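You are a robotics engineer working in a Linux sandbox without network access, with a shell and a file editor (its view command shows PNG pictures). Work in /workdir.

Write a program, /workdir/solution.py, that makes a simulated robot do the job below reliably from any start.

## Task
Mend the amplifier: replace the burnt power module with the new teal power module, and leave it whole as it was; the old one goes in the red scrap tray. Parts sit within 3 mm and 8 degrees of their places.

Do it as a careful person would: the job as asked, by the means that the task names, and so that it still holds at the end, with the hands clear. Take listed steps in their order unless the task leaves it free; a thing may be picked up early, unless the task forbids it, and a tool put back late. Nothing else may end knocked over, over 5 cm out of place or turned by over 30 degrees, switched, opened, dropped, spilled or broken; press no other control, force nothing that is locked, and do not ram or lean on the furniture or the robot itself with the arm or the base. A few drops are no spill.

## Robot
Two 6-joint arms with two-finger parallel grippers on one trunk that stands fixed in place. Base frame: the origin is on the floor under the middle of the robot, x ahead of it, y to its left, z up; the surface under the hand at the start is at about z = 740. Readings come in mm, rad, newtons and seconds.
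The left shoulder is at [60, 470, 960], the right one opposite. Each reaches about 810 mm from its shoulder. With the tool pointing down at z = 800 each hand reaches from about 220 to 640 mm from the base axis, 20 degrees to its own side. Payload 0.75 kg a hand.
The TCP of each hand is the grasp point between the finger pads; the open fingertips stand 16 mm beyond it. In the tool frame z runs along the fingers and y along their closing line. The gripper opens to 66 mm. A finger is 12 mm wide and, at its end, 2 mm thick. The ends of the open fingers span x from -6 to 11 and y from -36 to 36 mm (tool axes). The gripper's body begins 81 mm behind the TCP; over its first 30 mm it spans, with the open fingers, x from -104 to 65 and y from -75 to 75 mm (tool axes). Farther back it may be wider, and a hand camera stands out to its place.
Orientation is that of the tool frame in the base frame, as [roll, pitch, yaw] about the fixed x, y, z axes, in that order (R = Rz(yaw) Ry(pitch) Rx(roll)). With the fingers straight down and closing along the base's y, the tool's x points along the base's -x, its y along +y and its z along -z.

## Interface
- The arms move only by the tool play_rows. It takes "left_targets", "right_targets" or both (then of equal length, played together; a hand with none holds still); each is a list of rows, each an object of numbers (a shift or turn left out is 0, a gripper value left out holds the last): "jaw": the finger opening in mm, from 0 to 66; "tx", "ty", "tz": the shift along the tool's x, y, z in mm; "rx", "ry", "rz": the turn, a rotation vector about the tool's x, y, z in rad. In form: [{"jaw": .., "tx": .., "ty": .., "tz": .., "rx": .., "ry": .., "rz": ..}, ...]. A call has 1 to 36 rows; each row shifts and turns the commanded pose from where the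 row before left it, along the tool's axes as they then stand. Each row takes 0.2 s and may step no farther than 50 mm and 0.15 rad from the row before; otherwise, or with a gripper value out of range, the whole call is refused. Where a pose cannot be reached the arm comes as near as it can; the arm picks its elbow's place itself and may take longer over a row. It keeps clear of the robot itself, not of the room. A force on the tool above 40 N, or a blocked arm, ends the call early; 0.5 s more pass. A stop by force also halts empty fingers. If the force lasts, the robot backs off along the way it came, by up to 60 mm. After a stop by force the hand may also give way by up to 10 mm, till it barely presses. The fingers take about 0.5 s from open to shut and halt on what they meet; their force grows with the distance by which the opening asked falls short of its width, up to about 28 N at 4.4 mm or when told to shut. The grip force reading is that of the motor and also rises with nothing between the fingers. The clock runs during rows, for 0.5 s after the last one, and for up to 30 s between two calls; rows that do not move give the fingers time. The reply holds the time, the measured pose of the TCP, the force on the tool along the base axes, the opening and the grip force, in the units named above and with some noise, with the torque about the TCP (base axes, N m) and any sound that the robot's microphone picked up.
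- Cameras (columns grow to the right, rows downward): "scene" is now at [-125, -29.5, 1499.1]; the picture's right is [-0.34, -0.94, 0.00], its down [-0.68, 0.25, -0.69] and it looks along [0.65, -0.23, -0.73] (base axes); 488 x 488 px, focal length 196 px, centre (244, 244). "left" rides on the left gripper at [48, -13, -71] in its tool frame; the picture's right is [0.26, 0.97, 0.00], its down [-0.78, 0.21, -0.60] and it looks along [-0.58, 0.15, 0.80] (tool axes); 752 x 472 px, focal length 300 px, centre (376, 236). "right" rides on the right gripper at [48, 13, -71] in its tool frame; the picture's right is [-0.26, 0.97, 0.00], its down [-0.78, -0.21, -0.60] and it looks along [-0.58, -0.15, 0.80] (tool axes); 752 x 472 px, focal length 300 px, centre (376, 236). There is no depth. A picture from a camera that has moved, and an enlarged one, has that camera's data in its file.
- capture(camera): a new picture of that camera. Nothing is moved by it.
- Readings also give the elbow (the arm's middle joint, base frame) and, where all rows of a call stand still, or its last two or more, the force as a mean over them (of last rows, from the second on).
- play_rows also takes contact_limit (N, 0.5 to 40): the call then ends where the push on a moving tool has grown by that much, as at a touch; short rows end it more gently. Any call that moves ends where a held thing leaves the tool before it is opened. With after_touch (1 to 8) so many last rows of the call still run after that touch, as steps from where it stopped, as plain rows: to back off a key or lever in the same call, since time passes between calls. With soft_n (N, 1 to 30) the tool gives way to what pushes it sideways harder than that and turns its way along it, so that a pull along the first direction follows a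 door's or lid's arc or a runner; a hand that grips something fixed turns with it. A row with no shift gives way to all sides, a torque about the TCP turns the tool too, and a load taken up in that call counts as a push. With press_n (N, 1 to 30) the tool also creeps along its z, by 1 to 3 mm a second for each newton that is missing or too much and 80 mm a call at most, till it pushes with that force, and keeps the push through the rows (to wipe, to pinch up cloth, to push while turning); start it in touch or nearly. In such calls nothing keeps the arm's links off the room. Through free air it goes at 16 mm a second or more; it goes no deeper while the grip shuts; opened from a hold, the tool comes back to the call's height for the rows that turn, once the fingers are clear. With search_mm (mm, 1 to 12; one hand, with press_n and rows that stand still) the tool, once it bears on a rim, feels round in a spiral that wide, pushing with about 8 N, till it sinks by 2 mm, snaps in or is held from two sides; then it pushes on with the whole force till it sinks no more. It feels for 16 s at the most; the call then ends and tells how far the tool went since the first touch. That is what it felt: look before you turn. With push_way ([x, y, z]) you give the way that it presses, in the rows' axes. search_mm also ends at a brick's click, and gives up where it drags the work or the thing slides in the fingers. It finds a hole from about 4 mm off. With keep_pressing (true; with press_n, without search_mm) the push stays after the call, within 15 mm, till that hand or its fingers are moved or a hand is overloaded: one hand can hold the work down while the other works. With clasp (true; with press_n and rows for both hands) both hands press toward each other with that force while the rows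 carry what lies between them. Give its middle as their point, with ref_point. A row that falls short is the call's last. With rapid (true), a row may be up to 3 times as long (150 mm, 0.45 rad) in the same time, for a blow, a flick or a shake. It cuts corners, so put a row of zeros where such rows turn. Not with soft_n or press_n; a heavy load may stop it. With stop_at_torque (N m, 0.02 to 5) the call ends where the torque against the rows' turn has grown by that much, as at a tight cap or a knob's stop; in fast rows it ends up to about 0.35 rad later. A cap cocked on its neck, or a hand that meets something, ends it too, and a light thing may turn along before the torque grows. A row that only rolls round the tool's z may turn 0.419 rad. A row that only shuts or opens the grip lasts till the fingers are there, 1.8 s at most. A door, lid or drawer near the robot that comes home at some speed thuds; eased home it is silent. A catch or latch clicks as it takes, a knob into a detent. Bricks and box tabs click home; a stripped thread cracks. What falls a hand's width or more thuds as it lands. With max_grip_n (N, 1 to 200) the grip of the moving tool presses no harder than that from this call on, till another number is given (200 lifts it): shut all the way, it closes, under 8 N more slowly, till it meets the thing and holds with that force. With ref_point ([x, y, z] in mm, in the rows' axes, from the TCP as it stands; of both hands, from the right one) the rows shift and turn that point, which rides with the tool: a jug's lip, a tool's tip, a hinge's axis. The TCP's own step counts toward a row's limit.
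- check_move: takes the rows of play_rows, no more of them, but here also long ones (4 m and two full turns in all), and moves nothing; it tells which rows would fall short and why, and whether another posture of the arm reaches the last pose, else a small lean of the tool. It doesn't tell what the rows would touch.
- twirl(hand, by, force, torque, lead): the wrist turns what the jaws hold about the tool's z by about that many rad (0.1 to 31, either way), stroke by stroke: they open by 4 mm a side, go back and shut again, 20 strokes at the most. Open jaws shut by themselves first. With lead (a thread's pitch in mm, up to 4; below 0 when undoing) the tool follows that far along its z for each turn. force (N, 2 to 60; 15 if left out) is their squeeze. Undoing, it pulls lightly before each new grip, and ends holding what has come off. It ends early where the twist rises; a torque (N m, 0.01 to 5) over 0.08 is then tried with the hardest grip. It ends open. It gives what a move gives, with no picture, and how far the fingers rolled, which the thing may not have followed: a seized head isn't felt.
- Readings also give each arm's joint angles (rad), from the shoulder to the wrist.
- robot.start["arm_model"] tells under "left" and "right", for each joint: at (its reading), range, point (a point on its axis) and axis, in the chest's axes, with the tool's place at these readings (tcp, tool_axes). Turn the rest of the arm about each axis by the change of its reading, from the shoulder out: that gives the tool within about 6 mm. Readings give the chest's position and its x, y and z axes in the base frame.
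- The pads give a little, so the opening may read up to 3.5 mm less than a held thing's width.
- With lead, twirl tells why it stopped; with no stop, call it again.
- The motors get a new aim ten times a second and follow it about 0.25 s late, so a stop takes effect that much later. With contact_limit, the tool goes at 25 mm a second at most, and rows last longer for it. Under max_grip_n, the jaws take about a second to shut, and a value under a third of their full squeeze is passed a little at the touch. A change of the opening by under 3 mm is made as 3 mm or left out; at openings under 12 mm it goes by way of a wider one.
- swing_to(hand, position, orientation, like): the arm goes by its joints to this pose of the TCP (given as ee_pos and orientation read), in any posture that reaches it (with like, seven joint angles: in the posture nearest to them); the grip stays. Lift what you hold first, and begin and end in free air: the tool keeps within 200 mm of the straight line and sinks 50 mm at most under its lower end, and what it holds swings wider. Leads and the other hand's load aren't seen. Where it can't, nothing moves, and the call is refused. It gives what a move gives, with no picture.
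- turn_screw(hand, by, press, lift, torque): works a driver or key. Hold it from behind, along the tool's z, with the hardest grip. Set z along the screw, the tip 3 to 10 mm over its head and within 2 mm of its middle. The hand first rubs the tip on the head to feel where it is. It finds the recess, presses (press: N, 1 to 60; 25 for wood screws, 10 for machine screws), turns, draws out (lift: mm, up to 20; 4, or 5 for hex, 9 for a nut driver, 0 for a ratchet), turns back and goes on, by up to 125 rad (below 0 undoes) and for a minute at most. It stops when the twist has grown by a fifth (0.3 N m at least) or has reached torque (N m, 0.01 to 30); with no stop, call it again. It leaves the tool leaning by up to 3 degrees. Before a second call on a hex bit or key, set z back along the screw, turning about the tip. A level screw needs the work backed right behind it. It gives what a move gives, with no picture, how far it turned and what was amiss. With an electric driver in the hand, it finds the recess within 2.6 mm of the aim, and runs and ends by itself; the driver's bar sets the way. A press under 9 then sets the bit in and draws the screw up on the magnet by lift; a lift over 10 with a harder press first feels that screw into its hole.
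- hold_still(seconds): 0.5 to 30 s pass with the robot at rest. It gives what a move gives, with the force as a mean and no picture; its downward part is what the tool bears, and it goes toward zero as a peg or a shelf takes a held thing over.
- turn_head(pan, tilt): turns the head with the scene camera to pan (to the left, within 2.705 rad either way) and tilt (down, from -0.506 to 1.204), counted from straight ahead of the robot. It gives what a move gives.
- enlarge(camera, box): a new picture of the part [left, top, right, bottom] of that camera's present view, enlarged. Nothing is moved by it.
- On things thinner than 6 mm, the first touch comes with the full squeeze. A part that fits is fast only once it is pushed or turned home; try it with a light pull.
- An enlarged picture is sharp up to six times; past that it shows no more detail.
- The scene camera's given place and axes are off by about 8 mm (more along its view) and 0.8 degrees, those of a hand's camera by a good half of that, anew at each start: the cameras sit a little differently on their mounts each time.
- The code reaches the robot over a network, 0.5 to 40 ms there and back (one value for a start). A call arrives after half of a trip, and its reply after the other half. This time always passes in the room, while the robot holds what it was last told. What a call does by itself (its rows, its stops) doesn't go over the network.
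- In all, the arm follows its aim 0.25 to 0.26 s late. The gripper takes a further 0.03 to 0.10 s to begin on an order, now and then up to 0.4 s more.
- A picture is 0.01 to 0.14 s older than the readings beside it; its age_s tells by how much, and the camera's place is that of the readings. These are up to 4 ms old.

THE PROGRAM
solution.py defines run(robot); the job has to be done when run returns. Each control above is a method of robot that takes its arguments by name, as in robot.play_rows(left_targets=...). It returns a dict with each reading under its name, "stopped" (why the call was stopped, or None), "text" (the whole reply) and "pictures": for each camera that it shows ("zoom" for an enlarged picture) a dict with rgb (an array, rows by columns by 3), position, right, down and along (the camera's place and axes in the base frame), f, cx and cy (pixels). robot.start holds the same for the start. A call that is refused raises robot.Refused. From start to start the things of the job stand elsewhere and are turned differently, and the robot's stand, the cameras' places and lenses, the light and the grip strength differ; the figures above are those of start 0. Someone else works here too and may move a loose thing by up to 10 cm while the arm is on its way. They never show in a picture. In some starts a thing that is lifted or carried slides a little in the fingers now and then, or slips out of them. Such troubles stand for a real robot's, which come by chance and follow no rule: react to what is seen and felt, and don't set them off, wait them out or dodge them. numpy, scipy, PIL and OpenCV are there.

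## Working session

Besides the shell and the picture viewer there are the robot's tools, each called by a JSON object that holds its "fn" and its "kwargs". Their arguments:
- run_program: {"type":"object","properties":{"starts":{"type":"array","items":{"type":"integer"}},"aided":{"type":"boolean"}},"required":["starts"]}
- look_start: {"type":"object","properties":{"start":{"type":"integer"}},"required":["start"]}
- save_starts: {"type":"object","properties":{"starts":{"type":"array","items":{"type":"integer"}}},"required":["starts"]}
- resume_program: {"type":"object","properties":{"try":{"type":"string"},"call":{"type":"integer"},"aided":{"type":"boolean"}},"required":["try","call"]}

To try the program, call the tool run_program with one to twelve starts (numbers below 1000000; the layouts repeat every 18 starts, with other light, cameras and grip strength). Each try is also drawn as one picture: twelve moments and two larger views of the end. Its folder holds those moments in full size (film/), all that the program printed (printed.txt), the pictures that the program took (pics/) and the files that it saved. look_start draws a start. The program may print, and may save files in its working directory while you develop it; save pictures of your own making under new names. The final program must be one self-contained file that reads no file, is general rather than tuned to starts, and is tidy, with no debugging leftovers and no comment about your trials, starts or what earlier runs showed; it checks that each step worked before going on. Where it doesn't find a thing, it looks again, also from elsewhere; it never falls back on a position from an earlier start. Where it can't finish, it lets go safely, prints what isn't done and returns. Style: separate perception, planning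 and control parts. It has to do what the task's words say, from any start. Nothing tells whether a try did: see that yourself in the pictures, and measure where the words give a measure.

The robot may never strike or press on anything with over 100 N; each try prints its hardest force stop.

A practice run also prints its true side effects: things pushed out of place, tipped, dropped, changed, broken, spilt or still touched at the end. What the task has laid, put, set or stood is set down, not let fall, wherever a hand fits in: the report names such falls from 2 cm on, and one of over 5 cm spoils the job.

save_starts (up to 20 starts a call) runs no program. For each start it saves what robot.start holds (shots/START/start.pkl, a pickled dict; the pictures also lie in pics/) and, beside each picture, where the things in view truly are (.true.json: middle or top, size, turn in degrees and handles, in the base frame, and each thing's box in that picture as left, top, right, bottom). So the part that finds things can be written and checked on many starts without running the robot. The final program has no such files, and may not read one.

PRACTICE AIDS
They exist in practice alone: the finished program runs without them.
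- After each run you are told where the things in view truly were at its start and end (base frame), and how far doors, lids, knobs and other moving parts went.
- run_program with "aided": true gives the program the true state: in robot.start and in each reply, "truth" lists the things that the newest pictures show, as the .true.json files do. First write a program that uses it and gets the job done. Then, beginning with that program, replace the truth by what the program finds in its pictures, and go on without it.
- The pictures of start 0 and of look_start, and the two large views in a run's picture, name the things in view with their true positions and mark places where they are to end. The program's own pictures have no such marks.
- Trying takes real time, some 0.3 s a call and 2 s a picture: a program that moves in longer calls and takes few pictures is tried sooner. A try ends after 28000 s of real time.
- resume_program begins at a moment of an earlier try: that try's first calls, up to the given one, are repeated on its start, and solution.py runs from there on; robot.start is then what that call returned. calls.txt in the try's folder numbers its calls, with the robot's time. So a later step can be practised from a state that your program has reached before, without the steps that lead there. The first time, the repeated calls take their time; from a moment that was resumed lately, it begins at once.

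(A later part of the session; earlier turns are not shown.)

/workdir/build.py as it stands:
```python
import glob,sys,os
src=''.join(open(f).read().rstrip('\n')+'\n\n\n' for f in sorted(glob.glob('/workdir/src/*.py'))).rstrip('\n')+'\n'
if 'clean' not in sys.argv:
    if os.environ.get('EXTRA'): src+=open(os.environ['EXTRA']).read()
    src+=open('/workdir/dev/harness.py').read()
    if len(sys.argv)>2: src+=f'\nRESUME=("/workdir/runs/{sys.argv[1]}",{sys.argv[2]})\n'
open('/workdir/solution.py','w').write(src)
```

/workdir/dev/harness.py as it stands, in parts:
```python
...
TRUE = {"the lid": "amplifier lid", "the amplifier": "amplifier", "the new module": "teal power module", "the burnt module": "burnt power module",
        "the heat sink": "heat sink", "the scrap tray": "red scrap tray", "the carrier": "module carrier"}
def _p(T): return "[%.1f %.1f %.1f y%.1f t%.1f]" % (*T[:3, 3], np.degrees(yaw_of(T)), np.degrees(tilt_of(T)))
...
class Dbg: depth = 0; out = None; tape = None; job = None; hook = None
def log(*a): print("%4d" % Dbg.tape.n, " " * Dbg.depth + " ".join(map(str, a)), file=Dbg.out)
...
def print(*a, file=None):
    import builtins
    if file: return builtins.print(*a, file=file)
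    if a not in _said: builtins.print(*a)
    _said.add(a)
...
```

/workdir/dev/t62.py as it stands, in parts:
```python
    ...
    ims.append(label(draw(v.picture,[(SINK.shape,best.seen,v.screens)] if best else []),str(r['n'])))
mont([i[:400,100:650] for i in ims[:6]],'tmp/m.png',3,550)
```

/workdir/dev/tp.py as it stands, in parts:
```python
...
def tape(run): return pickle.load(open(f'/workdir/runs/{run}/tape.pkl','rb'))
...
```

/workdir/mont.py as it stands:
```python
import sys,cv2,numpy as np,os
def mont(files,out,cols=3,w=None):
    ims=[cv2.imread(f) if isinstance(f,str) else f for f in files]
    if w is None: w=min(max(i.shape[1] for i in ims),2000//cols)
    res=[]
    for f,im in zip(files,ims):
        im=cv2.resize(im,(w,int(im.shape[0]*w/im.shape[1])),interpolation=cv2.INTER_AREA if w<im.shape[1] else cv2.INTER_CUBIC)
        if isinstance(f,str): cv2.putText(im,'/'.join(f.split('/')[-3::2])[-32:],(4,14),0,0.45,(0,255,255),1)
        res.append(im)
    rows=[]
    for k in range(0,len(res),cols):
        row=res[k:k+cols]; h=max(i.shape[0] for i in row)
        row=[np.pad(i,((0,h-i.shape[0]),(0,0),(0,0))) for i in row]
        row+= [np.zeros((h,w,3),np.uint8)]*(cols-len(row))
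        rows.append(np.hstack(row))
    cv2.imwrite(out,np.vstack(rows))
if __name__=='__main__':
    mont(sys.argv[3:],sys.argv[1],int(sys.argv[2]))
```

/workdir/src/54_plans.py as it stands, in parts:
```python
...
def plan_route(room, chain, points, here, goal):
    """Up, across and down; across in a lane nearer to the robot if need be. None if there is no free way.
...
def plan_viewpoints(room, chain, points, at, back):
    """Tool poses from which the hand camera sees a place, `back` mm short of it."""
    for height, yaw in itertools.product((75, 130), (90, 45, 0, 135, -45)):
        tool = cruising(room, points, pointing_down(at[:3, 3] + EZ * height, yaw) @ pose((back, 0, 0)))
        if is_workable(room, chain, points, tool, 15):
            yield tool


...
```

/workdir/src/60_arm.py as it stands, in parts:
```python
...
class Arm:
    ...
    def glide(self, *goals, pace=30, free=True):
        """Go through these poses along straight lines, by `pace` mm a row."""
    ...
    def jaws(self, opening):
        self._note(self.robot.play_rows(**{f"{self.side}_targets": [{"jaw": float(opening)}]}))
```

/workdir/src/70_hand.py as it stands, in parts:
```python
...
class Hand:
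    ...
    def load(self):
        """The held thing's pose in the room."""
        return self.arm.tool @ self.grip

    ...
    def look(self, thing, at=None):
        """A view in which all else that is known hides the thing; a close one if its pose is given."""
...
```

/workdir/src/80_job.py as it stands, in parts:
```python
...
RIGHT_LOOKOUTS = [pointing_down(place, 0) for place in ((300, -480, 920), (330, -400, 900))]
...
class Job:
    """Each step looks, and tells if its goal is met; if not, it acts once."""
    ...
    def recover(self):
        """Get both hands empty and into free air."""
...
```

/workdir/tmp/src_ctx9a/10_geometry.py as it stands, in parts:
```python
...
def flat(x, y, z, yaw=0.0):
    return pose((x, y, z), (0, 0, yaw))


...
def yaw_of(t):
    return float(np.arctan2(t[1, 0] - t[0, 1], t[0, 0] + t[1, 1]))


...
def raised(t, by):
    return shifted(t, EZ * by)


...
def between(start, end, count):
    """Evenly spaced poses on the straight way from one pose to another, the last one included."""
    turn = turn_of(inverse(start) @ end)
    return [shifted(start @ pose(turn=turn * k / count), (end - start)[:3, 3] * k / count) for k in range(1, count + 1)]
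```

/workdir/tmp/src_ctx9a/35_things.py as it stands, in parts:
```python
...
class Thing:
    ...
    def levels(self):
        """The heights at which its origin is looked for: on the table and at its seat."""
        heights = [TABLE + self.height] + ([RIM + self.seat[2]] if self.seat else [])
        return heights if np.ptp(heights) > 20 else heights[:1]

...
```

{"fn": "run_program", "kwargs": {"starts": [135,130], "aided": true}}

```text
start 135: the program ran to its end; ended at 459 s after 401 calls; force stops 0; side effects: none; picture: runs/039_start135/film.png
truly, at the start (base frame, mm): teal power module middle [314.0, -347.0, 750.0], turned 61.0 degrees; amplifier lid middle [355.0, -30.0, 810.0], turned -90.0 degrees; red scrap tray top [425.0, -300.0, 744.0], turned -90.0 degrees; amplifier middle [349.0, -30.0, 770.0], turned -90.0 degrees; leaflet middle [611.0, 26.0, 873.0], turned -106.0 degrees; module carrier middle [285.0, -245.0, 746.0], turned -90.0 degrees; red scrap tray middle [425.0, -300.0, 753.0], turned -90.0 degrees
truly, at the end (base frame, mm): teal power module middle [358.0, -55.0, 762.0], turned -89.0 degrees; heat sink middle [358.0, -55.0, 782.0], turned -89.0 degrees; amplifier lid middle [358.0, -27.0, 810.0], turned -89.0 degrees; burnt power module middle [427.0, -295.0, 754.0], turned 90.0 degrees; red scrap tray top [425.0, -300.0, 744.0], turned -90.0 degrees; red scrap tray middle [425.0, -300.0, 753.0], turned -90.0 degrees; module carrier middle [285.0, -245.0, 746.0], turned -90.0 degrees; amplifier middle [352.0, -27.0, 770.0], turned -89.0 degrees
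fit the new module: stopped in row 5 (right hand): the held thing left the tool; the commanded pose is now the measured one
The amplifier is mended.

start 130: the program ran to its end; ended at 331 s after 293 calls; force stops 0; side effects: none; picture: runs/039_start130/film.png
truly, at the start (base frame, mm): teal power module middle [288.0, -156.0, 750.0], turned 135.0 degrees; amplifier lid middle [405.0, -30.0, 810.0], turned -90.0 degrees; red scrap tray top [475.0, -300.0, 744.0], turned -90.0 degrees; amplifier middle [399.0, -30.0, 770.0], turned -90.0 degrees; module carrier middle [335.0, -245.0, 746.0], turned -90.0 degrees; red scrap tray middle [475.0, -300.0, 753.0], turned -90.0 degrees; leaflet middle [685.0, -87.0, 873.0], turned -93.0 degrees
truly, at the end (base frame, mm): teal power module middle [407.0, -58.0, 762.0], turned -89.0 degrees; heat sink middle [407.0, -58.0, 782.0], turned -89.0 degrees; amplifier lid middle [407.0, -30.0, 810.0], turned -89.0 degrees; burnt power module middle [479.0, -292.0, 754.0], turned 90.0 degrees; red scrap tray top [476.0, -299.0, 744.0], turned -90.0 degrees; module carrier middle [335.0, -245.0, 746.0], turned -90.0 degrees; red scrap tray middle [476.0, -299.0, 753.0], turned -90.0 degrees; amplifier middle [401.0, -31.0, 770.0], turned -89.0 degrees
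The amplifier is mended.
```

```bash
cd /workdir; cat dev/x3.py; cat tmp/sets.log; cat > dev/x7.py <<'EOF'
# dev only: let one thing fall early on its way, take views of it, and stop
_WHAT = "WHAT"
_travel = Hand.travel
class _Done(BaseException): pass
def _drop_travel(self, goal):
    job = Dbg.job
    if self.held is not globals()[_WHAT]:
        return _travel(self, goal)
    rng = np.random.default_rng([int(abs(job.robot.start["left_ee_pos"][0] * 10)), int(abs(job.robot.start["left_ee_pos"][1] * 10))])
    route = plan_route(self.room, self.chain, self.points, self.arm.tool, goal)
    steps = [s for a, b in zip([self.arm.tool] + route, route) for s in between(a, b, 20)]
    far = np.cumsum([np.linalg.norm((a - b)[:3, 3]) for a, b in zip([self.arm.tool] + steps, steps)])
    k = min(np.searchsorted(far, rng.uniform(25, 190)), len(steps) - 15)
    self.arm.glide(*steps[3:k:4], steps[k])
    thing, guess = self.held, flat(*self.load[:2, 3], self.held.levels[0], yaw_of(self.load))
    self.arm.jaws(self.grasp.width + 8); self.arm.glide(raised(self.arm.tool, 25)); self.arm.jaws(0)
    log("DROP", _p(self.load)); job.recover()
    out = []
    def keep(v, cam):
        n = Dbg.tape.n; tr = Dbg.tape.truth.get(TRUE[thing.name], (0, None))
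        out.append(dict(n=n, cam=cam, thing=thing.name, event=0, guess=guess, place=v.place, mat=v.mat, zoom=False, screens=[([s.points for s in a], b) for a, b in v.screens],
            true=tr[1] if tr[0] == n else None, pic=list(Dbg.tape.tape[n][2]["pictures"].values())[0], poses={k.name: p.copy() for k, p in job.room.poses.items()},
            amptrue=Dbg.tape.truth.get("amplifier", (0, None))[1], fixtures=job.room.fixtures))
    for vp in itertools.islice(filter(self.can_go, plan_viewpoints(self.room, self.chain, self.points, guess, 10 + thing.half[1] / 2)), 4):
        _travel(self, vp); keep(self.eye.look(), "right")
    _travel(self, RIGHT_LOOKOUTS[0]); keep(job.head.look(), "head")
    pickle.dump(out, open("set.pkl", "wb"))
    job.steps = []; job.persist = lambda *a: False
    raise _Done
Hand.travel = _drop_travel
_jrun = Job.run
def _r(self):
    if _WHAT == "NEW": del self.steps[3]
    try: _jrun(self)
    except _Done: pass
Job.run = _r
EOF
sed 's/"WHAT"/"LID"/' dev/x7.py > tmp/x.py; EXTRA=tmp/x.py python3 build.py
```

```text
# dev only: open the fingers somewhere on the way, to practise the recovery
import os
_DROPS = {}
_travel = Hand.travel
def _drop_travel(self, goal):
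    seed = int(abs(self.arm.robot.start["left_ee_pos"][0] * 10))
    if self.held and _DROPS.get(self.held, 0) < _WANT.get(self.held, 0) and tilt_of(self.load) < 0.3 and self.grasp.fits_case:
        k = _DROPS[self.held] = _DROPS.get(self.held, 0) + 1
        rng = np.random.default_rng([seed, k, PARTS.index(self.held)])
        route = [self.arm.tool] + plan_route(self.room, self.chain, self.points, self.arm.tool, goal)
        steps = [s for a, b in zip(route, route[1:]) for s in between(a, b, int(np.linalg.norm((a - b)[:3, 3]) / 15) + 1)]
        self.arm.glide(*steps[:rng.integers(1, len(steps) + 1)], pace=60)
        self.arm.jaws(self.grasp.width + 6); self.arm.jaws(self.grasp.width + 6); self.arm.glide(raised(self.arm.tool, 25)); self.arm.jaws(0)
        log("DROP", self.held.name, _p(self.load)); print("DROP", self.held.name, k)
        raise Trouble("dropped")
    return _travel(self, goal)
Hand.travel = _drop_travel
_WANT = {NEW: 1}
```

{"fn": "run_program", "kwargs": {"starts": [139,140,141,142,143,144,145,146], "aided": true}}

```text
start 139: the program ran to its end; ended at 107 s after 85 calls; force stops 0; side effects: none; picture: runs/040_start139/film.png
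truly, at the start (base frame, mm): teal power module middle [397.0, -172.0, 752.0], turned 54.0 degrees; amplifier lid middle [455.0, -30.0, 810.0], turned -90.0 degrees; red scrap tray top [525.0, -300.0, 744.0], turned -90.0 degrees; module carrier middle [362.0, -219.0, 746.0], turned -88.0 degrees; red scrap tray middle [525.0, -300.0, 753.0], turned -90.0 degrees; amplifier middle [449.0, -30.0, 770.0], turned -90.0 degrees
truly, at the end (base frame, mm): teal power module middle [397.0, -172.0, 752.0], turned 54.0 degrees; heat sink middle [455.0, -58.0, 782.0], turned -90.0 degrees; amplifier lid middle [475.0, -71.0, 815.0], turned -93.0 degrees; burnt power module middle [455.0, -58.0, 762.0], turned -90.0 degrees; red scrap tray top [525.0, -300.0, 744.0], turned -90.0 degrees; module carrier middle [362.0, -219.0, 746.0], turned -88.0 degrees; red scrap tray middle [525.0, -300.0, 753.0], turned -90.0 degrees; amplifier middle [449.0, -30.0, 770.0], turned -90.0 degrees
take off the lid: stopped in row 6 (right hand): the held thing left the tool; the commanded pose is now the measured one

start 140: the program ran to its end; ended at 89 s after 64 calls; force stops 0; side effects: none; picture: runs/040_start140/film.png
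truly, at the start (base frame, mm): teal power module middle [296.0, -160.0, 750.0], turned -111.0 degrees; amplifier lid middle [405.0, -30.0, 810.0], turned -90.0 degrees; red scrap tray top [475.0, -300.0, 744.0], turned -90.0 degrees; amplifier middle [399.0, -30.0, 770.0], turned -90.0 degrees; red scrap tray middle [475.0, -300.0, 753.0], turned -90.0 degrees; module carrier middle [335.0, -245.0, 746.0], turned -90.0 degrees; leaflet middle [647.0, 88.0, 873.0], turned -77.0 degrees
truly, at the end (base frame, mm): teal power module middle [296.0, -160.0, 750.0], turned -111.0 degrees; heat sink middle [405.0, -58.0, 782.0], turned -90.0 degrees; amplifier lid middle [363.0, -244.0, 763.0], turned -126.0 degrees; burnt power module middle [405.0, -58.0, 762.0], turned -90.0 degrees; red scrap tray top [483.0, -308.0, 744.0], turned -91.0 degrees; module carrier middle [335.0, -245.0, 746.0], turned -90.0 degrees; red scrap tray middle [483.0, -308.0, 753.0], turned -91.0 degrees; amplifier middle [399.0, -30.0, 770.0], turned -90.0 degrees

start 141: the program ran to its end; ended at 87 s after 61 calls; force stops 0; side effects: none; picture: runs/040_start141/film.png
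truly, at the start (base frame, mm): teal power module middle [414.0, -169.0, 750.0], turned 96.0 degrees; amplifier lid middle [455.0, -30.0, 810.0], turned -90.0 degrees; red scrap tray top [525.0, -300.0, 744.0], turned -90.0 degrees; amplifier middle [449.0, -30.0, 770.0], turned -90.0 degrees; module carrier middle [385.0, -245.0, 746.0], turned -90.0 degrees; red scrap tray middle [525.0, -300.0, 753.0], turned -90.0 degrees; leaflet middle [664.0, 14.0, 873.0], turned -82.0 degrees
truly, at the end (base frame, mm): teal power module middle [414.0, -169.0, 750.0], turned 96.0 degrees; heat sink middle [455.0, -58.0, 782.0], turned -90.0 degrees; amplifier lid middle [458.0, -196.0, 790.0], turned -140.0 degrees; burnt power module middle [455.0, -58.0, 762.0], turned -90.0 degrees; red scrap tray top [528.0, -303.0, 744.0], turned -91.0 degrees; module carrier middle [380.0, -245.0, 746.0], turned -92.0 degrees; red scrap tray middle [528.0, -303.0, 753.0], turned -91.0 degrees; amplifier middle [449.0, -30.0, 770.0], turned -90.0 degrees

start 142: the program ran to its end; ended at 80 s after 58 calls; force stops 0; side effects: none; picture: runs/040_start142/film.png
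truly, at the start (base frame, mm): teal power module middle [456.0, -140.0, 750.0], turned -131.0 degrees; amplifier lid middle [355.0, -30.0, 810.0], turned -90.0 degrees; red scrap tray top [425.0, -300.0, 744.0], turned -90.0 degrees; amplifier middle [349.0, -30.0, 770.0], turned -90.0 degrees; red scrap tray middle [425.0, -300.0, 753.0], turned -90.0 degrees; module carrier middle [285.0, -245.0, 746.0], turned -90.0 degrees; leaflet middle [665.0, -119.0, 873.0], turned -102.0 degrees
truly, at the end (base frame, mm): teal power module middle [456.0, -140.0, 750.0], turned -131.0 degrees; heat sink middle [355.0, -58.0, 782.0], turned -90.0 degrees; amplifier lid middle [379.0, -158.0, 796.0], turned -113.0 degrees; burnt power module middle [355.0, -58.0, 762.0], turned -90.0 degrees; red scrap tray top [426.0, -305.0, 744.0], turned -89.0 degrees; red scrap tray middle [426.0, -305.0, 753.0], turned -89.0 degrees; module carrier middle [285.0, -245.0, 746.0], turned -90.0 degrees; amplifier middle [349.0, -30.0, 770.0], turned -90.0 degrees

start 143: the program ran to its end; ended at 83 s after 59 calls; force stops 0; side effects: none; picture: runs/040_start143/film.png
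truly, at the start (base frame, mm): teal power module middle [328.0, -133.0, 750.0], turned 131.0 degrees; amplifier lid middle [455.0, -30.0, 810.0], turned -90.0 degrees; red scrap tray top [494.0, -211.0, 744.0], turned 170.0 degrees; amplifier middle [449.0, -30.0, 770.0], turned -90.0 degrees; module carrier middle [385.0, -245.0, 746.0], turned -90.0 degrees; red scrap tray middle [494.0, -211.0, 753.0], turned 170.0 degrees; leaflet middle [737.0, 65.0, 873.0], turned -71.0 degrees
truly, at the end (base frame, mm): teal power module middle [328.0, -133.0, 750.0], turned 131.0 degrees; amplifier lid middle [457.0, -97.0, 815.0], turned -88.0 degrees; red scrap tray top [494.0, -211.0, 744.0], turned 170.0 degrees; module carrier middle [385.0, -245.0, 746.0], turned -90.0 degrees; red scrap tray middle [494.0, -211.0, 753.0], turned 170.0 degrees; amplifier middle [449.0, -30.0, 770.0], turned -90.0 degrees

start 144: the program ran to its end; ended at 82 s after 58 calls; force stops 0; side effects: none; picture: runs/040_start144/film.png
truly, at the start (base frame, mm): teal power module middle [320.0, -119.0, 750.0], turned 3.0 degrees; amplifier lid middle [455.0, -30.0, 810.0], turned -90.0 degrees; red scrap tray top [525.0, -300.0, 744.0], turned -90.0 degrees; amplifier middle [449.0, -30.0, 770.0], turned -90.0 degrees; module carrier middle [385.0, -245.0, 746.0], turned -90.0 degrees; red scrap tray middle [525.0, -300.0, 753.0], turned -90.0 degrees; leaflet middle [775.0, -50.0, 873.0], turned -106.0 degrees
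truly, at the end (base frame, mm): teal power module middle [320.0, -119.0, 750.0], turned 3.0 degrees; heat sink middle [455.0, -58.0, 782.0], turned -90.0 degrees; amplifier lid middle [506.0, -40.0, 814.0], turned -91.0 degrees; burnt power module middle [455.0, -58.0, 762.0], turned -90.0 degrees; red scrap tray top [525.0, -300.0, 744.0], turned -90.0 degrees; module carrier middle [385.0, -245.0, 746.0], turned -90.0 degrees; red scrap tray middle [525.0, -300.0, 753.0], turned -90.0 degrees; amplifier middle [449.0, -30.0, 770.0], turned -90.0 degrees

start 145: the program ran to its end; ended at 83 s after 57 calls; force stops 0; side effects: none; picture: runs/040_start145/film.png
truly, at the start (base frame, mm): teal power module middle [530.0, -176.0, 750.0], turned 20.0 degrees; amplifier lid middle [455.0, -30.0, 810.0], turned -90.0 degrees; red scrap tray top [525.0, -300.0, 744.0], turned -90.0 degrees; module carrier middle [385.0, -245.0, 746.0], turned -90.0 degrees; red scrap tray middle [525.0, -300.0, 753.0], turned -90.0 degrees; amplifier middle [449.0, -30.0, 770.0], turned -90.0 degrees; leaflet middle [742.0, -54.0, 873.0], turned -93.0 degrees
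truly, at the end (base frame, mm): teal power module middle [533.0, -175.0, 750.0], turned 25.0 degrees; heat sink middle [455.0, -58.0, 782.0], turned -90.0 degrees; amplifier lid middle [421.0, -217.0, 770.0], turned -157.0 degrees; burnt power module middle [455.0, -58.0, 762.0], turned -90.0 degrees; red scrap tray top [526.0, -301.0, 744.0], turned -89.0 degrees; module carrier middle [383.0, -245.0, 746.0], turned -90.0 degrees; red scrap tray middle [526.0, -301.0, 753.0], turned -89.0 degrees; amplifier middle [449.0, -30.0, 770.0], turned -90.0 degrees

start 146: the program ran to its end; ended at 85 s after 62 calls; force stops 0; side effects: none; picture: runs/040_start146/film.png
truly, at the start (base frame, mm): teal power module middle [420.0, -188.0, 750.0], turned -107.0 degrees; amplifier lid middle [405.0, -30.0, 810.0], turned -90.0 degrees; red scrap tray top [475.0, -300.0, 744.0], turned -90.0 degrees; amplifier middle [399.0, -30.0, 770.0], turned -90.0 degrees; module carrier middle [335.0, -245.0, 746.0], turned -90.0 degrees; red scrap tray middle [475.0, -300.0, 753.0], turned -90.0 degrees; leaflet middle [655.0, -100.0, 873.0], turned -91.0 degrees
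truly, at the end (base frame, mm): teal power module middle [420.0, -188.0, 750.0], turned -107.0 degrees; heat sink middle [405.0, -58.0, 782.0], turned -90.0 degrees; amplifier lid middle [413.0, -104.0, 816.0], turned -102.0 degrees; burnt power module middle [405.0, -58.0, 762.0], turned -90.0 degrees; red scrap tray top [475.0, -300.0, 744.0], turned -90.0 degrees; module carrier middle [335.0, -245.0, 746.0], turned -90.0 degrees; red scrap tray middle [475.0, -300.0, 753.0], turned -90.0 degrees; amplifier middle [399.0, -30.0, 770.0], turned -90.0 degrees
```

```bash
cd /workdir; sed 's/"WHAT"/"SINK"/' dev/x7.py > tmp/x.py; EXTRA=tmp/x.py python3 build.py
```

```text
(no output)
```

{"fn": "run_program", "kwargs": {"starts": [147,148,149,150,151,152,153,154,155,156,157,158], "aided": true}}

```text
start 147: the program ran to its end; ended at 116 s after 99 calls; force stops 0; side effects: none; picture: runs/041_start147/film.png
truly, at the start (base frame, mm): teal power module middle [419.0, -162.0, 750.0], turned -146.0 degrees; amplifier lid middle [455.0, -30.0, 810.0], turned -90.0 degrees; red scrap tray top [525.0, -300.0, 744.0], turned -90.0 degrees; amplifier middle [449.0, -30.0, 770.0], turned -90.0 degrees; module carrier middle [385.0, -245.0, 746.0], turned -90.0 degrees; red scrap tray middle [525.0, -300.0, 753.0], turned -90.0 degrees
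truly, at the end (base frame, mm): teal power module middle [419.0, -162.0, 750.0], turned -146.0 degrees; heat sink middle [444.0, -85.0, 797.0], turned -91.0 degrees; amplifier lid middle [481.0, -510.0, 756.0], turned 179.0 degrees; burnt power module middle [455.0, -58.0, 762.0], turned -90.0 degrees; red scrap tray top [525.0, -300.0, 744.0], turned -90.0 degrees; module carrier middle [385.0, -245.0, 746.0], turned -90.0 degrees; red scrap tray middle [525.0, -300.0, 753.0], turned -90.0 degrees; amplifier middle [449.0, -30.0, 770.0], turned -90.0 degrees

start 148: the program ran to its end; ended at 104 s after 93 calls; force stops 0; side effects: none; picture: runs/041_start148/film.png
truly, at the start (base frame, mm): teal power module middle [288.0, -157.0, 750.0], turned 135.0 degrees; amplifier lid middle [405.0, -30.0, 810.0], turned -90.0 degrees; red scrap tray top [475.0, -300.0, 744.0], turned -90.0 degrees; amplifier middle [399.0, -30.0, 770.0], turned -90.0 degrees; red scrap tray middle [475.0, -300.0, 753.0], turned -90.0 degrees; module carrier middle [335.0, -245.0, 746.0], turned -90.0 degrees
truly, at the end (base frame, mm): teal power module middle [288.0, -157.0, 750.0], turned 135.0 degrees; heat sink middle [390.0, -93.0, 799.0], turned -92.0 degrees; amplifier lid middle [443.0, -485.0, 756.0], turned 180.0 degrees; burnt power module middle [405.0, -58.0, 762.0], turned -90.0 degrees; red scrap tray top [475.0, -300.0, 744.0], turned -90.0 degrees; module carrier middle [335.0, -245.0, 746.0], turned -90.0 degrees; red scrap tray middle [475.0, -300.0, 753.0], turned -90.0 degrees; amplifier middle [399.0, -30.0, 770.0], turned -90.0 degrees

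start 149: the program ran to its end; ended at 122 s after 93 calls; force stops 0; side effects: none; picture: runs/041_start149/film.png
truly, at the start (base frame, mm): teal power module middle [283.0, -154.0, 750.0], turned 26.0 degrees; amplifier lid middle [405.0, -30.0, 810.0], turned -90.0 degrees; red scrap tray top [475.0, -300.0, 744.0], turned -90.0 degrees; amplifier middle [399.0, -30.0, 770.0], turned -90.0 degrees; module carrier middle [335.0, -245.0, 746.0], turned -90.0 degrees; red scrap tray middle [475.0, -300.0, 753.0], turned -90.0 degrees; leaflet middle [703.0, -77.0, 873.0], turned -79.0 degrees
truly, at the end (base frame, mm): teal power module middle [283.0, -154.0, 750.0], turned 26.0 degrees; heat sink middle [427.0, -161.0, 750.0], turned 79.0 degrees; amplifier lid middle [333.0, -491.0, 756.0], turned -90.0 degrees; burnt power module middle [405.0, -58.0, 762.0], turned -90.0 degrees; red scrap tray top [475.0, -300.0, 744.0], turned -90.0 degrees; module carrier middle [335.0, -245.0, 746.0], turned -90.0 degrees; red scrap tray middle [475.0, -300.0, 753.0], turned -90.0 degrees; amplifier middle [399.0, -30.0, 770.0], turned -90.0 degrees

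start 150: the program ran to its end; ended at 127 s after 104 calls; force stops 0; side effects: none; picture: runs/041_start150/film.png
truly, at the start (base frame, mm): teal power module middle [428.0, -198.0, 750.0], turned -10.0 degrees; amplifier lid middle [405.0, -30.0, 810.0], turned -90.0 degrees; red scrap tray top [475.0, -300.0, 744.0], turned -90.0 degrees; red scrap tray middle [475.0, -300.0, 753.0], turned -90.0 degrees; module carrier middle [335.0, -245.0, 746.0], turned -90.0 degrees; amplifier middle [399.0, -30.0, 770.0], turned -90.0 degrees; leaflet middle [721.0, -83.0, 873.0], turned -105.0 degrees
truly, at the end (base frame, mm): teal power module middle [430.0, -187.0, 750.0], turned -10.0 degrees; heat sink middle [423.0, -130.0, 778.0], turned 86.0 degrees; amplifier lid middle [323.0, -485.0, 756.0], turned -91.0 degrees; burnt power module middle [405.0, -58.0, 762.0], turned -90.0 degrees; red scrap tray top [475.0, -300.0, 744.0], turned -90.0 degrees; module carrier middle [335.0, -245.0, 746.0], turned -90.0 degrees; red scrap tray middle [475.0, -300.0, 753.0], turned -90.0 degrees; amplifier middle [399.0, -30.0, 770.0], turned -90.0 degrees

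start 151: the program ran to its end; ended at 124 s after 95 calls; force stops 0; side effects: none; picture: runs/041_start151/film.png
truly, at the start (base frame, mm): teal power module middle [340.0, -178.0, 750.0], turned 98.0 degrees; amplifier lid middle [405.0, -30.0, 810.0], turned -90.0 degrees; red scrap tray top [475.0, -300.0, 744.0], turned -90.0 degrees; module carrier middle [290.0, -208.0, 746.0], turned -101.0 degrees; red scrap tray middle [475.0, -300.0, 753.0], turned -90.0 degrees; amplifier middle [399.0, -30.0, 770.0], turned -90.0 degrees; leaflet middle [646.0, -5.0, 873.0], turned -87.0 degrees
truly, at the end (base frame, mm): teal power module middle [340.0, -178.0, 750.0], turned 98.0 degrees; heat sink middle [368.0, -134.0, 779.0], turned -90.0 degrees; amplifier lid middle [366.0, -483.0, 756.0], turned 179.0 degrees; burnt power module middle [405.0, -58.0, 762.0], turned -90.0 degrees; red scrap tray top [475.0, -300.0, 744.0], turned -90.0 degrees; red scrap tray middle [475.0, -300.0, 753.0], turned -90.0 degrees; module carrier middle [290.0, -208.0, 746.0], turned -101.0 degrees; amplifier middle [399.0, -30.0, 770.0], turned -90.0 degrees

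start 152: the program ran to its end; ended at 128 s after 104 calls; force stops 0; side effects: none; picture: runs/041_start152/film.png
truly, at the start (base frame, mm): teal power module middle [338.0, -309.0, 750.0], turned 79.0 degrees; amplifier lid middle [405.0, -30.0, 810.0], turned -90.0 degrees; red scrap tray top [475.0, -300.0, 744.0], turned -90.0 degrees; module carrier middle [335.0, -245.0, 746.0], turned -90.0 degrees; red scrap tray middle [475.0, -300.0, 753.0], turned -90.0 degrees; amplifier middle [399.0, -30.0, 770.0], turned -90.0 degrees; leaflet middle [627.0, 79.0, 873.0], turned -77.0 degrees
truly, at the end (base frame, mm): teal power module middle [338.0, -309.0, 750.0], turned 79.0 degrees; heat sink middle [366.0, -152.0, 750.0], turned 176.0 degrees; amplifier lid middle [319.0, -487.0, 756.0], turned -91.0 degrees; burnt power module middle [405.0, -58.0, 762.0], turned -90.0 degrees; red scrap tray top [477.0, -302.0, 744.0], turned -90.0 degrees; module carrier middle [335.0, -245.0, 746.0], turned -90.0 degrees; red scrap tray middle [477.0, -302.0, 753.0], turned -90.0 degrees; amplifier middle [399.0, -30.0, 770.0], turned -90.0 degrees; leaflet middle [627.0, 79.0, 873.0], turned -77.0 degrees

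start 153: the program ran to its end; ended at 131 s after 102 calls; force stops 0; side effects: none; picture: runs/041_start153/film.png
truly, at the start (base frame, mm): teal power module middle [314.0, -347.0, 750.0], turned 61.0 degrees; amplifier lid middle [355.0, -30.0, 810.0], turned -90.0 degrees; red scrap tray top [425.0, -300.0, 744.0], turned -90.0 degrees; amplifier middle [349.0, -30.0, 770.0], turned -90.0 degrees; leaflet middle [611.0, 26.0, 873.0], turned -106.0 degrees; module carrier middle [285.0, -245.0, 746.0], turned -90.0 degrees; red scrap tray middle [425.0, -300.0, 753.0], turned -90.0 degrees
truly, at the end (base frame, mm): teal power module middle [314.0, -347.0, 750.0], turned 61.0 degrees; heat sink middle [395.0, -192.0, 750.0], turned 96.0 degrees; amplifier lid middle [447.0, -493.0, 756.0], turned 180.0 degrees; burnt power module middle [354.0, -59.0, 762.0], turned -90.0 degrees; red scrap tray top [425.0, -300.0, 744.0], turned -90.0 degrees; red scrap tray middle [425.0, -300.0, 753.0], turned -90.0 degrees; module carrier middle [285.0, -245.0, 746.0], turned -90.0 degrees; amplifier middle [348.0, -31.0, 770.0], turned -90.0 degrees

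start 154: the program ran to its end; ended at 126 s after 97 calls; force stops 0; side effects: none; picture: runs/041_start154/film.png
truly, at the start (base frame, mm): teal power module middle [529.0, -176.0, 750.0], turned -93.0 degrees; amplifier lid middle [455.0, -30.0, 810.0], turned -90.0 degrees; red scrap tray top [525.0, -300.0, 744.0], turned -90.0 degrees; amplifier middle [449.0, -30.0, 770.0], turned -90.0 degrees; red scrap tray middle [525.0, -300.0, 753.0], turned -90.0 degrees; module carrier middle [385.0, -245.0, 746.0], turned -90.0 degrees
truly, at the end (base frame, mm): teal power module middle [529.0, -176.0, 750.0], turned -93.0 degrees; heat sink middle [445.0, -89.0, 798.0], turned -91.0 degrees; amplifier lid middle [490.0, -495.0, 756.0], turned 180.0 degrees; burnt power module middle [456.0, -58.0, 762.0], turned -90.0 degrees; red scrap tray top [525.0, -300.0, 744.0], turned -90.0 degrees; module carrier middle [385.0, -245.0, 746.0], turned -90.0 degrees; red scrap tray middle [525.0, -300.0, 753.0], turned -90.0 degrees; amplifier middle [450.0, -30.0, 770.0], turned -90.0 degrees

start 155: the program ran to its end; ended at 108 s after 94 calls; force stops 0; side effects: none; picture: runs/041_start155/film.png
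truly, at the start (base frame, mm): teal power module middle [282.0, -169.0, 750.0], turned 140.0 degrees; amplifier lid middle [355.0, -30.0, 810.0], turned -90.0 degrees; red scrap tray top [425.0, -300.0, 744.0], turned -90.0 degrees; amplifier middle [349.0, -30.0, 770.0], turned -90.0 degrees; module carrier middle [285.0, -245.0, 746.0], turned -90.0 degrees; red scrap tray middle [425.0, -300.0, 753.0], turned -90.0 degrees; leaflet middle [674.0, -8.0, 873.0], turned -93.0 degrees
truly, at the end (base frame, mm): teal power module middle [282.0, -169.0, 750.0], turned 140.0 degrees; heat sink middle [399.0, -114.0, 810.0], turned -90.0 degrees; amplifier lid middle [380.0, -476.0, 756.0], turned -180.0 degrees; burnt power module middle [355.0, -59.0, 762.0], turned -90.0 degrees; red scrap tray top [425.0, -300.0, 744.0], turned -90.0 degrees; red scrap tray middle [425.0, -300.0, 753.0], turned -90.0 degrees; module carrier middle [285.0, -245.0, 746.0], turned -90.0 degrees; amplifier middle [349.0, -31.0, 770.0], turned -90.0 degrees

start 156: the program ran to its end; ended at 111 s after 100 calls; force stops 0; side effects: none; picture: runs/041_start156/film.png
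truly, at the start (base frame, mm): teal power module middle [289.0, -129.0, 750.0], turned 25.0 degrees; amplifier lid middle [405.0, -30.0, 810.0], turned -90.0 degrees; red scrap tray top [475.0, -300.0, 744.0], turned -90.0 degrees; red scrap tray middle [475.0, -300.0, 753.0], turned -90.0 degrees; amplifier middle [399.0, -30.0, 770.0], turned -90.0 degrees; module carrier middle [335.0, -245.0, 746.0], turned -90.0 degrees; leaflet middle [651.0, -81.0, 873.0], turned -93.0 degrees
truly, at the end (base frame, mm): teal power module middle [289.0, -129.0, 750.0], turned 25.0 degrees; heat sink middle [372.0, -216.0, 760.0], turned -132.0 degrees; amplifier lid middle [382.0, -489.0, 756.0], turned 180.0 degrees; burnt power module middle [405.0, -58.0, 762.0], turned -90.0 degrees; red scrap tray top [475.0, -300.0, 744.0], turned -90.0 degrees; module carrier middle [335.0, -245.0, 746.0], turned -90.0 degrees; red scrap tray middle [475.0, -300.0, 753.0], turned -90.0 degrees; amplifier middle [399.0, -30.0, 770.0], turned -90.0 degrees

start 157: the program ran to its end; ended at 123 s after 92 calls; force stops 0; side effects: none; picture: runs/041_start157/film.png
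truly, at the start (base frame, mm): teal power module middle [397.0, -172.0, 752.0], turned 54.0 degrees; amplifier lid middle [455.0, -30.0, 810.0], turned -90.0 degrees; red scrap tray top [525.0, -300.0, 744.0], turned -90.0 degrees; amplifier middle [449.0, -30.0, 770.0], turned -90.0 degrees; module carrier middle [362.0, -219.0, 746.0], turned -88.0 degrees; red scrap tray middle [525.0, -300.0, 753.0], turned -90.0 degrees
truly, at the end (base frame, mm): teal power module middle [397.0, -172.0, 752.0], turned 54.0 degrees; heat sink middle [448.0, -86.0, 797.0], turned -90.0 degrees; amplifier lid middle [375.0, -485.0, 756.0], turned -90.0 degrees; burnt power module middle [455.0, -58.0, 762.0], turned -90.0 degrees; red scrap tray top [525.0, -300.0, 744.0], turned -90.0 degrees; module carrier middle [362.0, -219.0, 746.0], turned -88.0 degrees; red scrap tray middle [525.0, -300.0, 753.0], turned -90.0 degrees; amplifier middle [449.0, -30.0, 770.0], turned -90.0 degrees

start 158: the program ran to its end; ended at 108 s after 99 calls; force stops 0; side effects: none; picture: runs/041_start158/film.png
truly, at the start (base frame, mm): teal power module middle [296.0, -160.0, 750.0], turned -111.0 degrees; amplifier lid middle [405.0, -30.0, 810.0], turned -90.0 degrees; red scrap tray top [475.0, -300.0, 744.0], turned -90.0 degrees; red scrap tray middle [475.0, -300.0, 753.0], turned -90.0 degrees; module carrier middle [335.0, -245.0, 746.0], turned -90.0 degrees; amplifier middle [399.0, -30.0, 770.0], turned -90.0 degrees; leaflet middle [647.0, 88.0, 873.0], turned -77.0 degrees
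truly, at the end (base frame, mm): teal power module middle [296.0, -160.0, 750.0], turned -111.0 degrees; heat sink middle [412.0, -214.0, 754.0], turned 89.0 degrees; amplifier lid middle [317.0, -469.0, 756.0], turned -92.0 degrees; burnt power module middle [405.0, -58.0, 762.0], turned -90.0 degrees; red scrap tray top [475.0, -301.0, 744.0], turned -90.0 degrees; module carrier middle [335.0, -245.0, 746.0], turned -90.0 degrees; red scrap tray middle [475.0, -301.0, 753.0], turned -90.0 degrees; amplifier middle [399.0, -30.0, 770.0], turned -90.0 degrees
```

```bash
cd /workdir; sed 's/"WHAT"/"NEW"/' dev/x7.py > tmp/x.py; EXTRA=tmp/x.py python3 build.py; cat tmp/sets.log; cat > dev/t65.py <<'EOF'
from dl import *
ims=[]
for d in sorted(glob.glob(f'runs/{sys.argv[1]}*')):
    rs=pickle.load(open(d+'/set.pkl','rb')); tr=next((r['true'] for r in rs if r['true']),None)
    print(d[-3:],len(rs),tr and (tr['centre'],tr['yaw'],tr['tilt']),rs[0]['guess'][:3,3].round())
    im=cv2.imdecode(rs[0]['pic']['png'],1)[:400,100:650,::-1].copy(); cv2.putText(im,d[-3:],(5,25),0,.9,(0,255,255),2); ims.append(im)
mont(ims,'tmp/m.png',4,400)
EOF
PYTHONPATH=$PYTHONPATH:dev:. python3 dev/t65.py 040;PYTHONPATH=$PYTHONPATH:dev:. python3 dev/t65.py 041
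```

```text
[191, 3, 43]
139 5 ([454.0, -81.0, 816.0], -98.0, 0) [454. -76. 748.]
140 5 ([363.0, -244.0, 763.0], -126.0, 5) [ 391. -168.  748.]
141 5 ([458.0, -196.0, 790.0], -140.0, 25) [ 468. -166.  748.]
142 5 ([379.0, -158.0, 796.0], -113.0, 25) [ 382. -149.  748.]
143 5 ([456.0, -98.0, 815.0], -89.0, 3) [444. -86. 748.]
144 5 ([458.0, -65.0, 816.0], -97.0, 0) [452. -58. 748.]
145 5 ([421.0, -217.0, 770.0], -157.0, 14) [ 478. -212.  748.]
146 5 ([408.0, -109.0, 816.0], -105.0, 0) [ 422. -120.  748.]
147 5 ([444.0, -85.0, 797.0], -91.0, 25) [446. -85. 740.]
148 5 ([390.0, -93.0, 799.0], -92.0, 29) [384. -92. 740.]
149 5 ([427.0, -161.0, 750.0], 79.0, 180) [ 411. -128.  740.]
150 5 ([423.0, -130.0, 778.0], 86.0, 92) [ 418. -176.  740.]
151 5 ([368.0, -134.0, 779.0], -90.0, 75) [ 380. -137.  740.]
152 5 ([366.0, -152.0, 750.0], 176.0, 0) [ 419. -227.  740.]
153 5 ([395.0, -192.0, 750.0], 96.0, 180) [ 380. -144.  740.]
154 5 ([445.0, -89.0, 798.0], -91.0, 27) [443. -94. 740.]
155 5 ([399.0, -114.0, 810.0], -90.0, 0) [ 400. -117.  740.]
156 5 ([372.0, -216.0, 760.0], -132.0, 15) [ 366. -216.  740.]
157 5 ([448.0, -86.0, 797.0], -90.0, 25) [449. -87. 740.]
158 5 ([412.0, -214.0, 754.0], 89.0, 168) [ 404. -108.  740.]
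```

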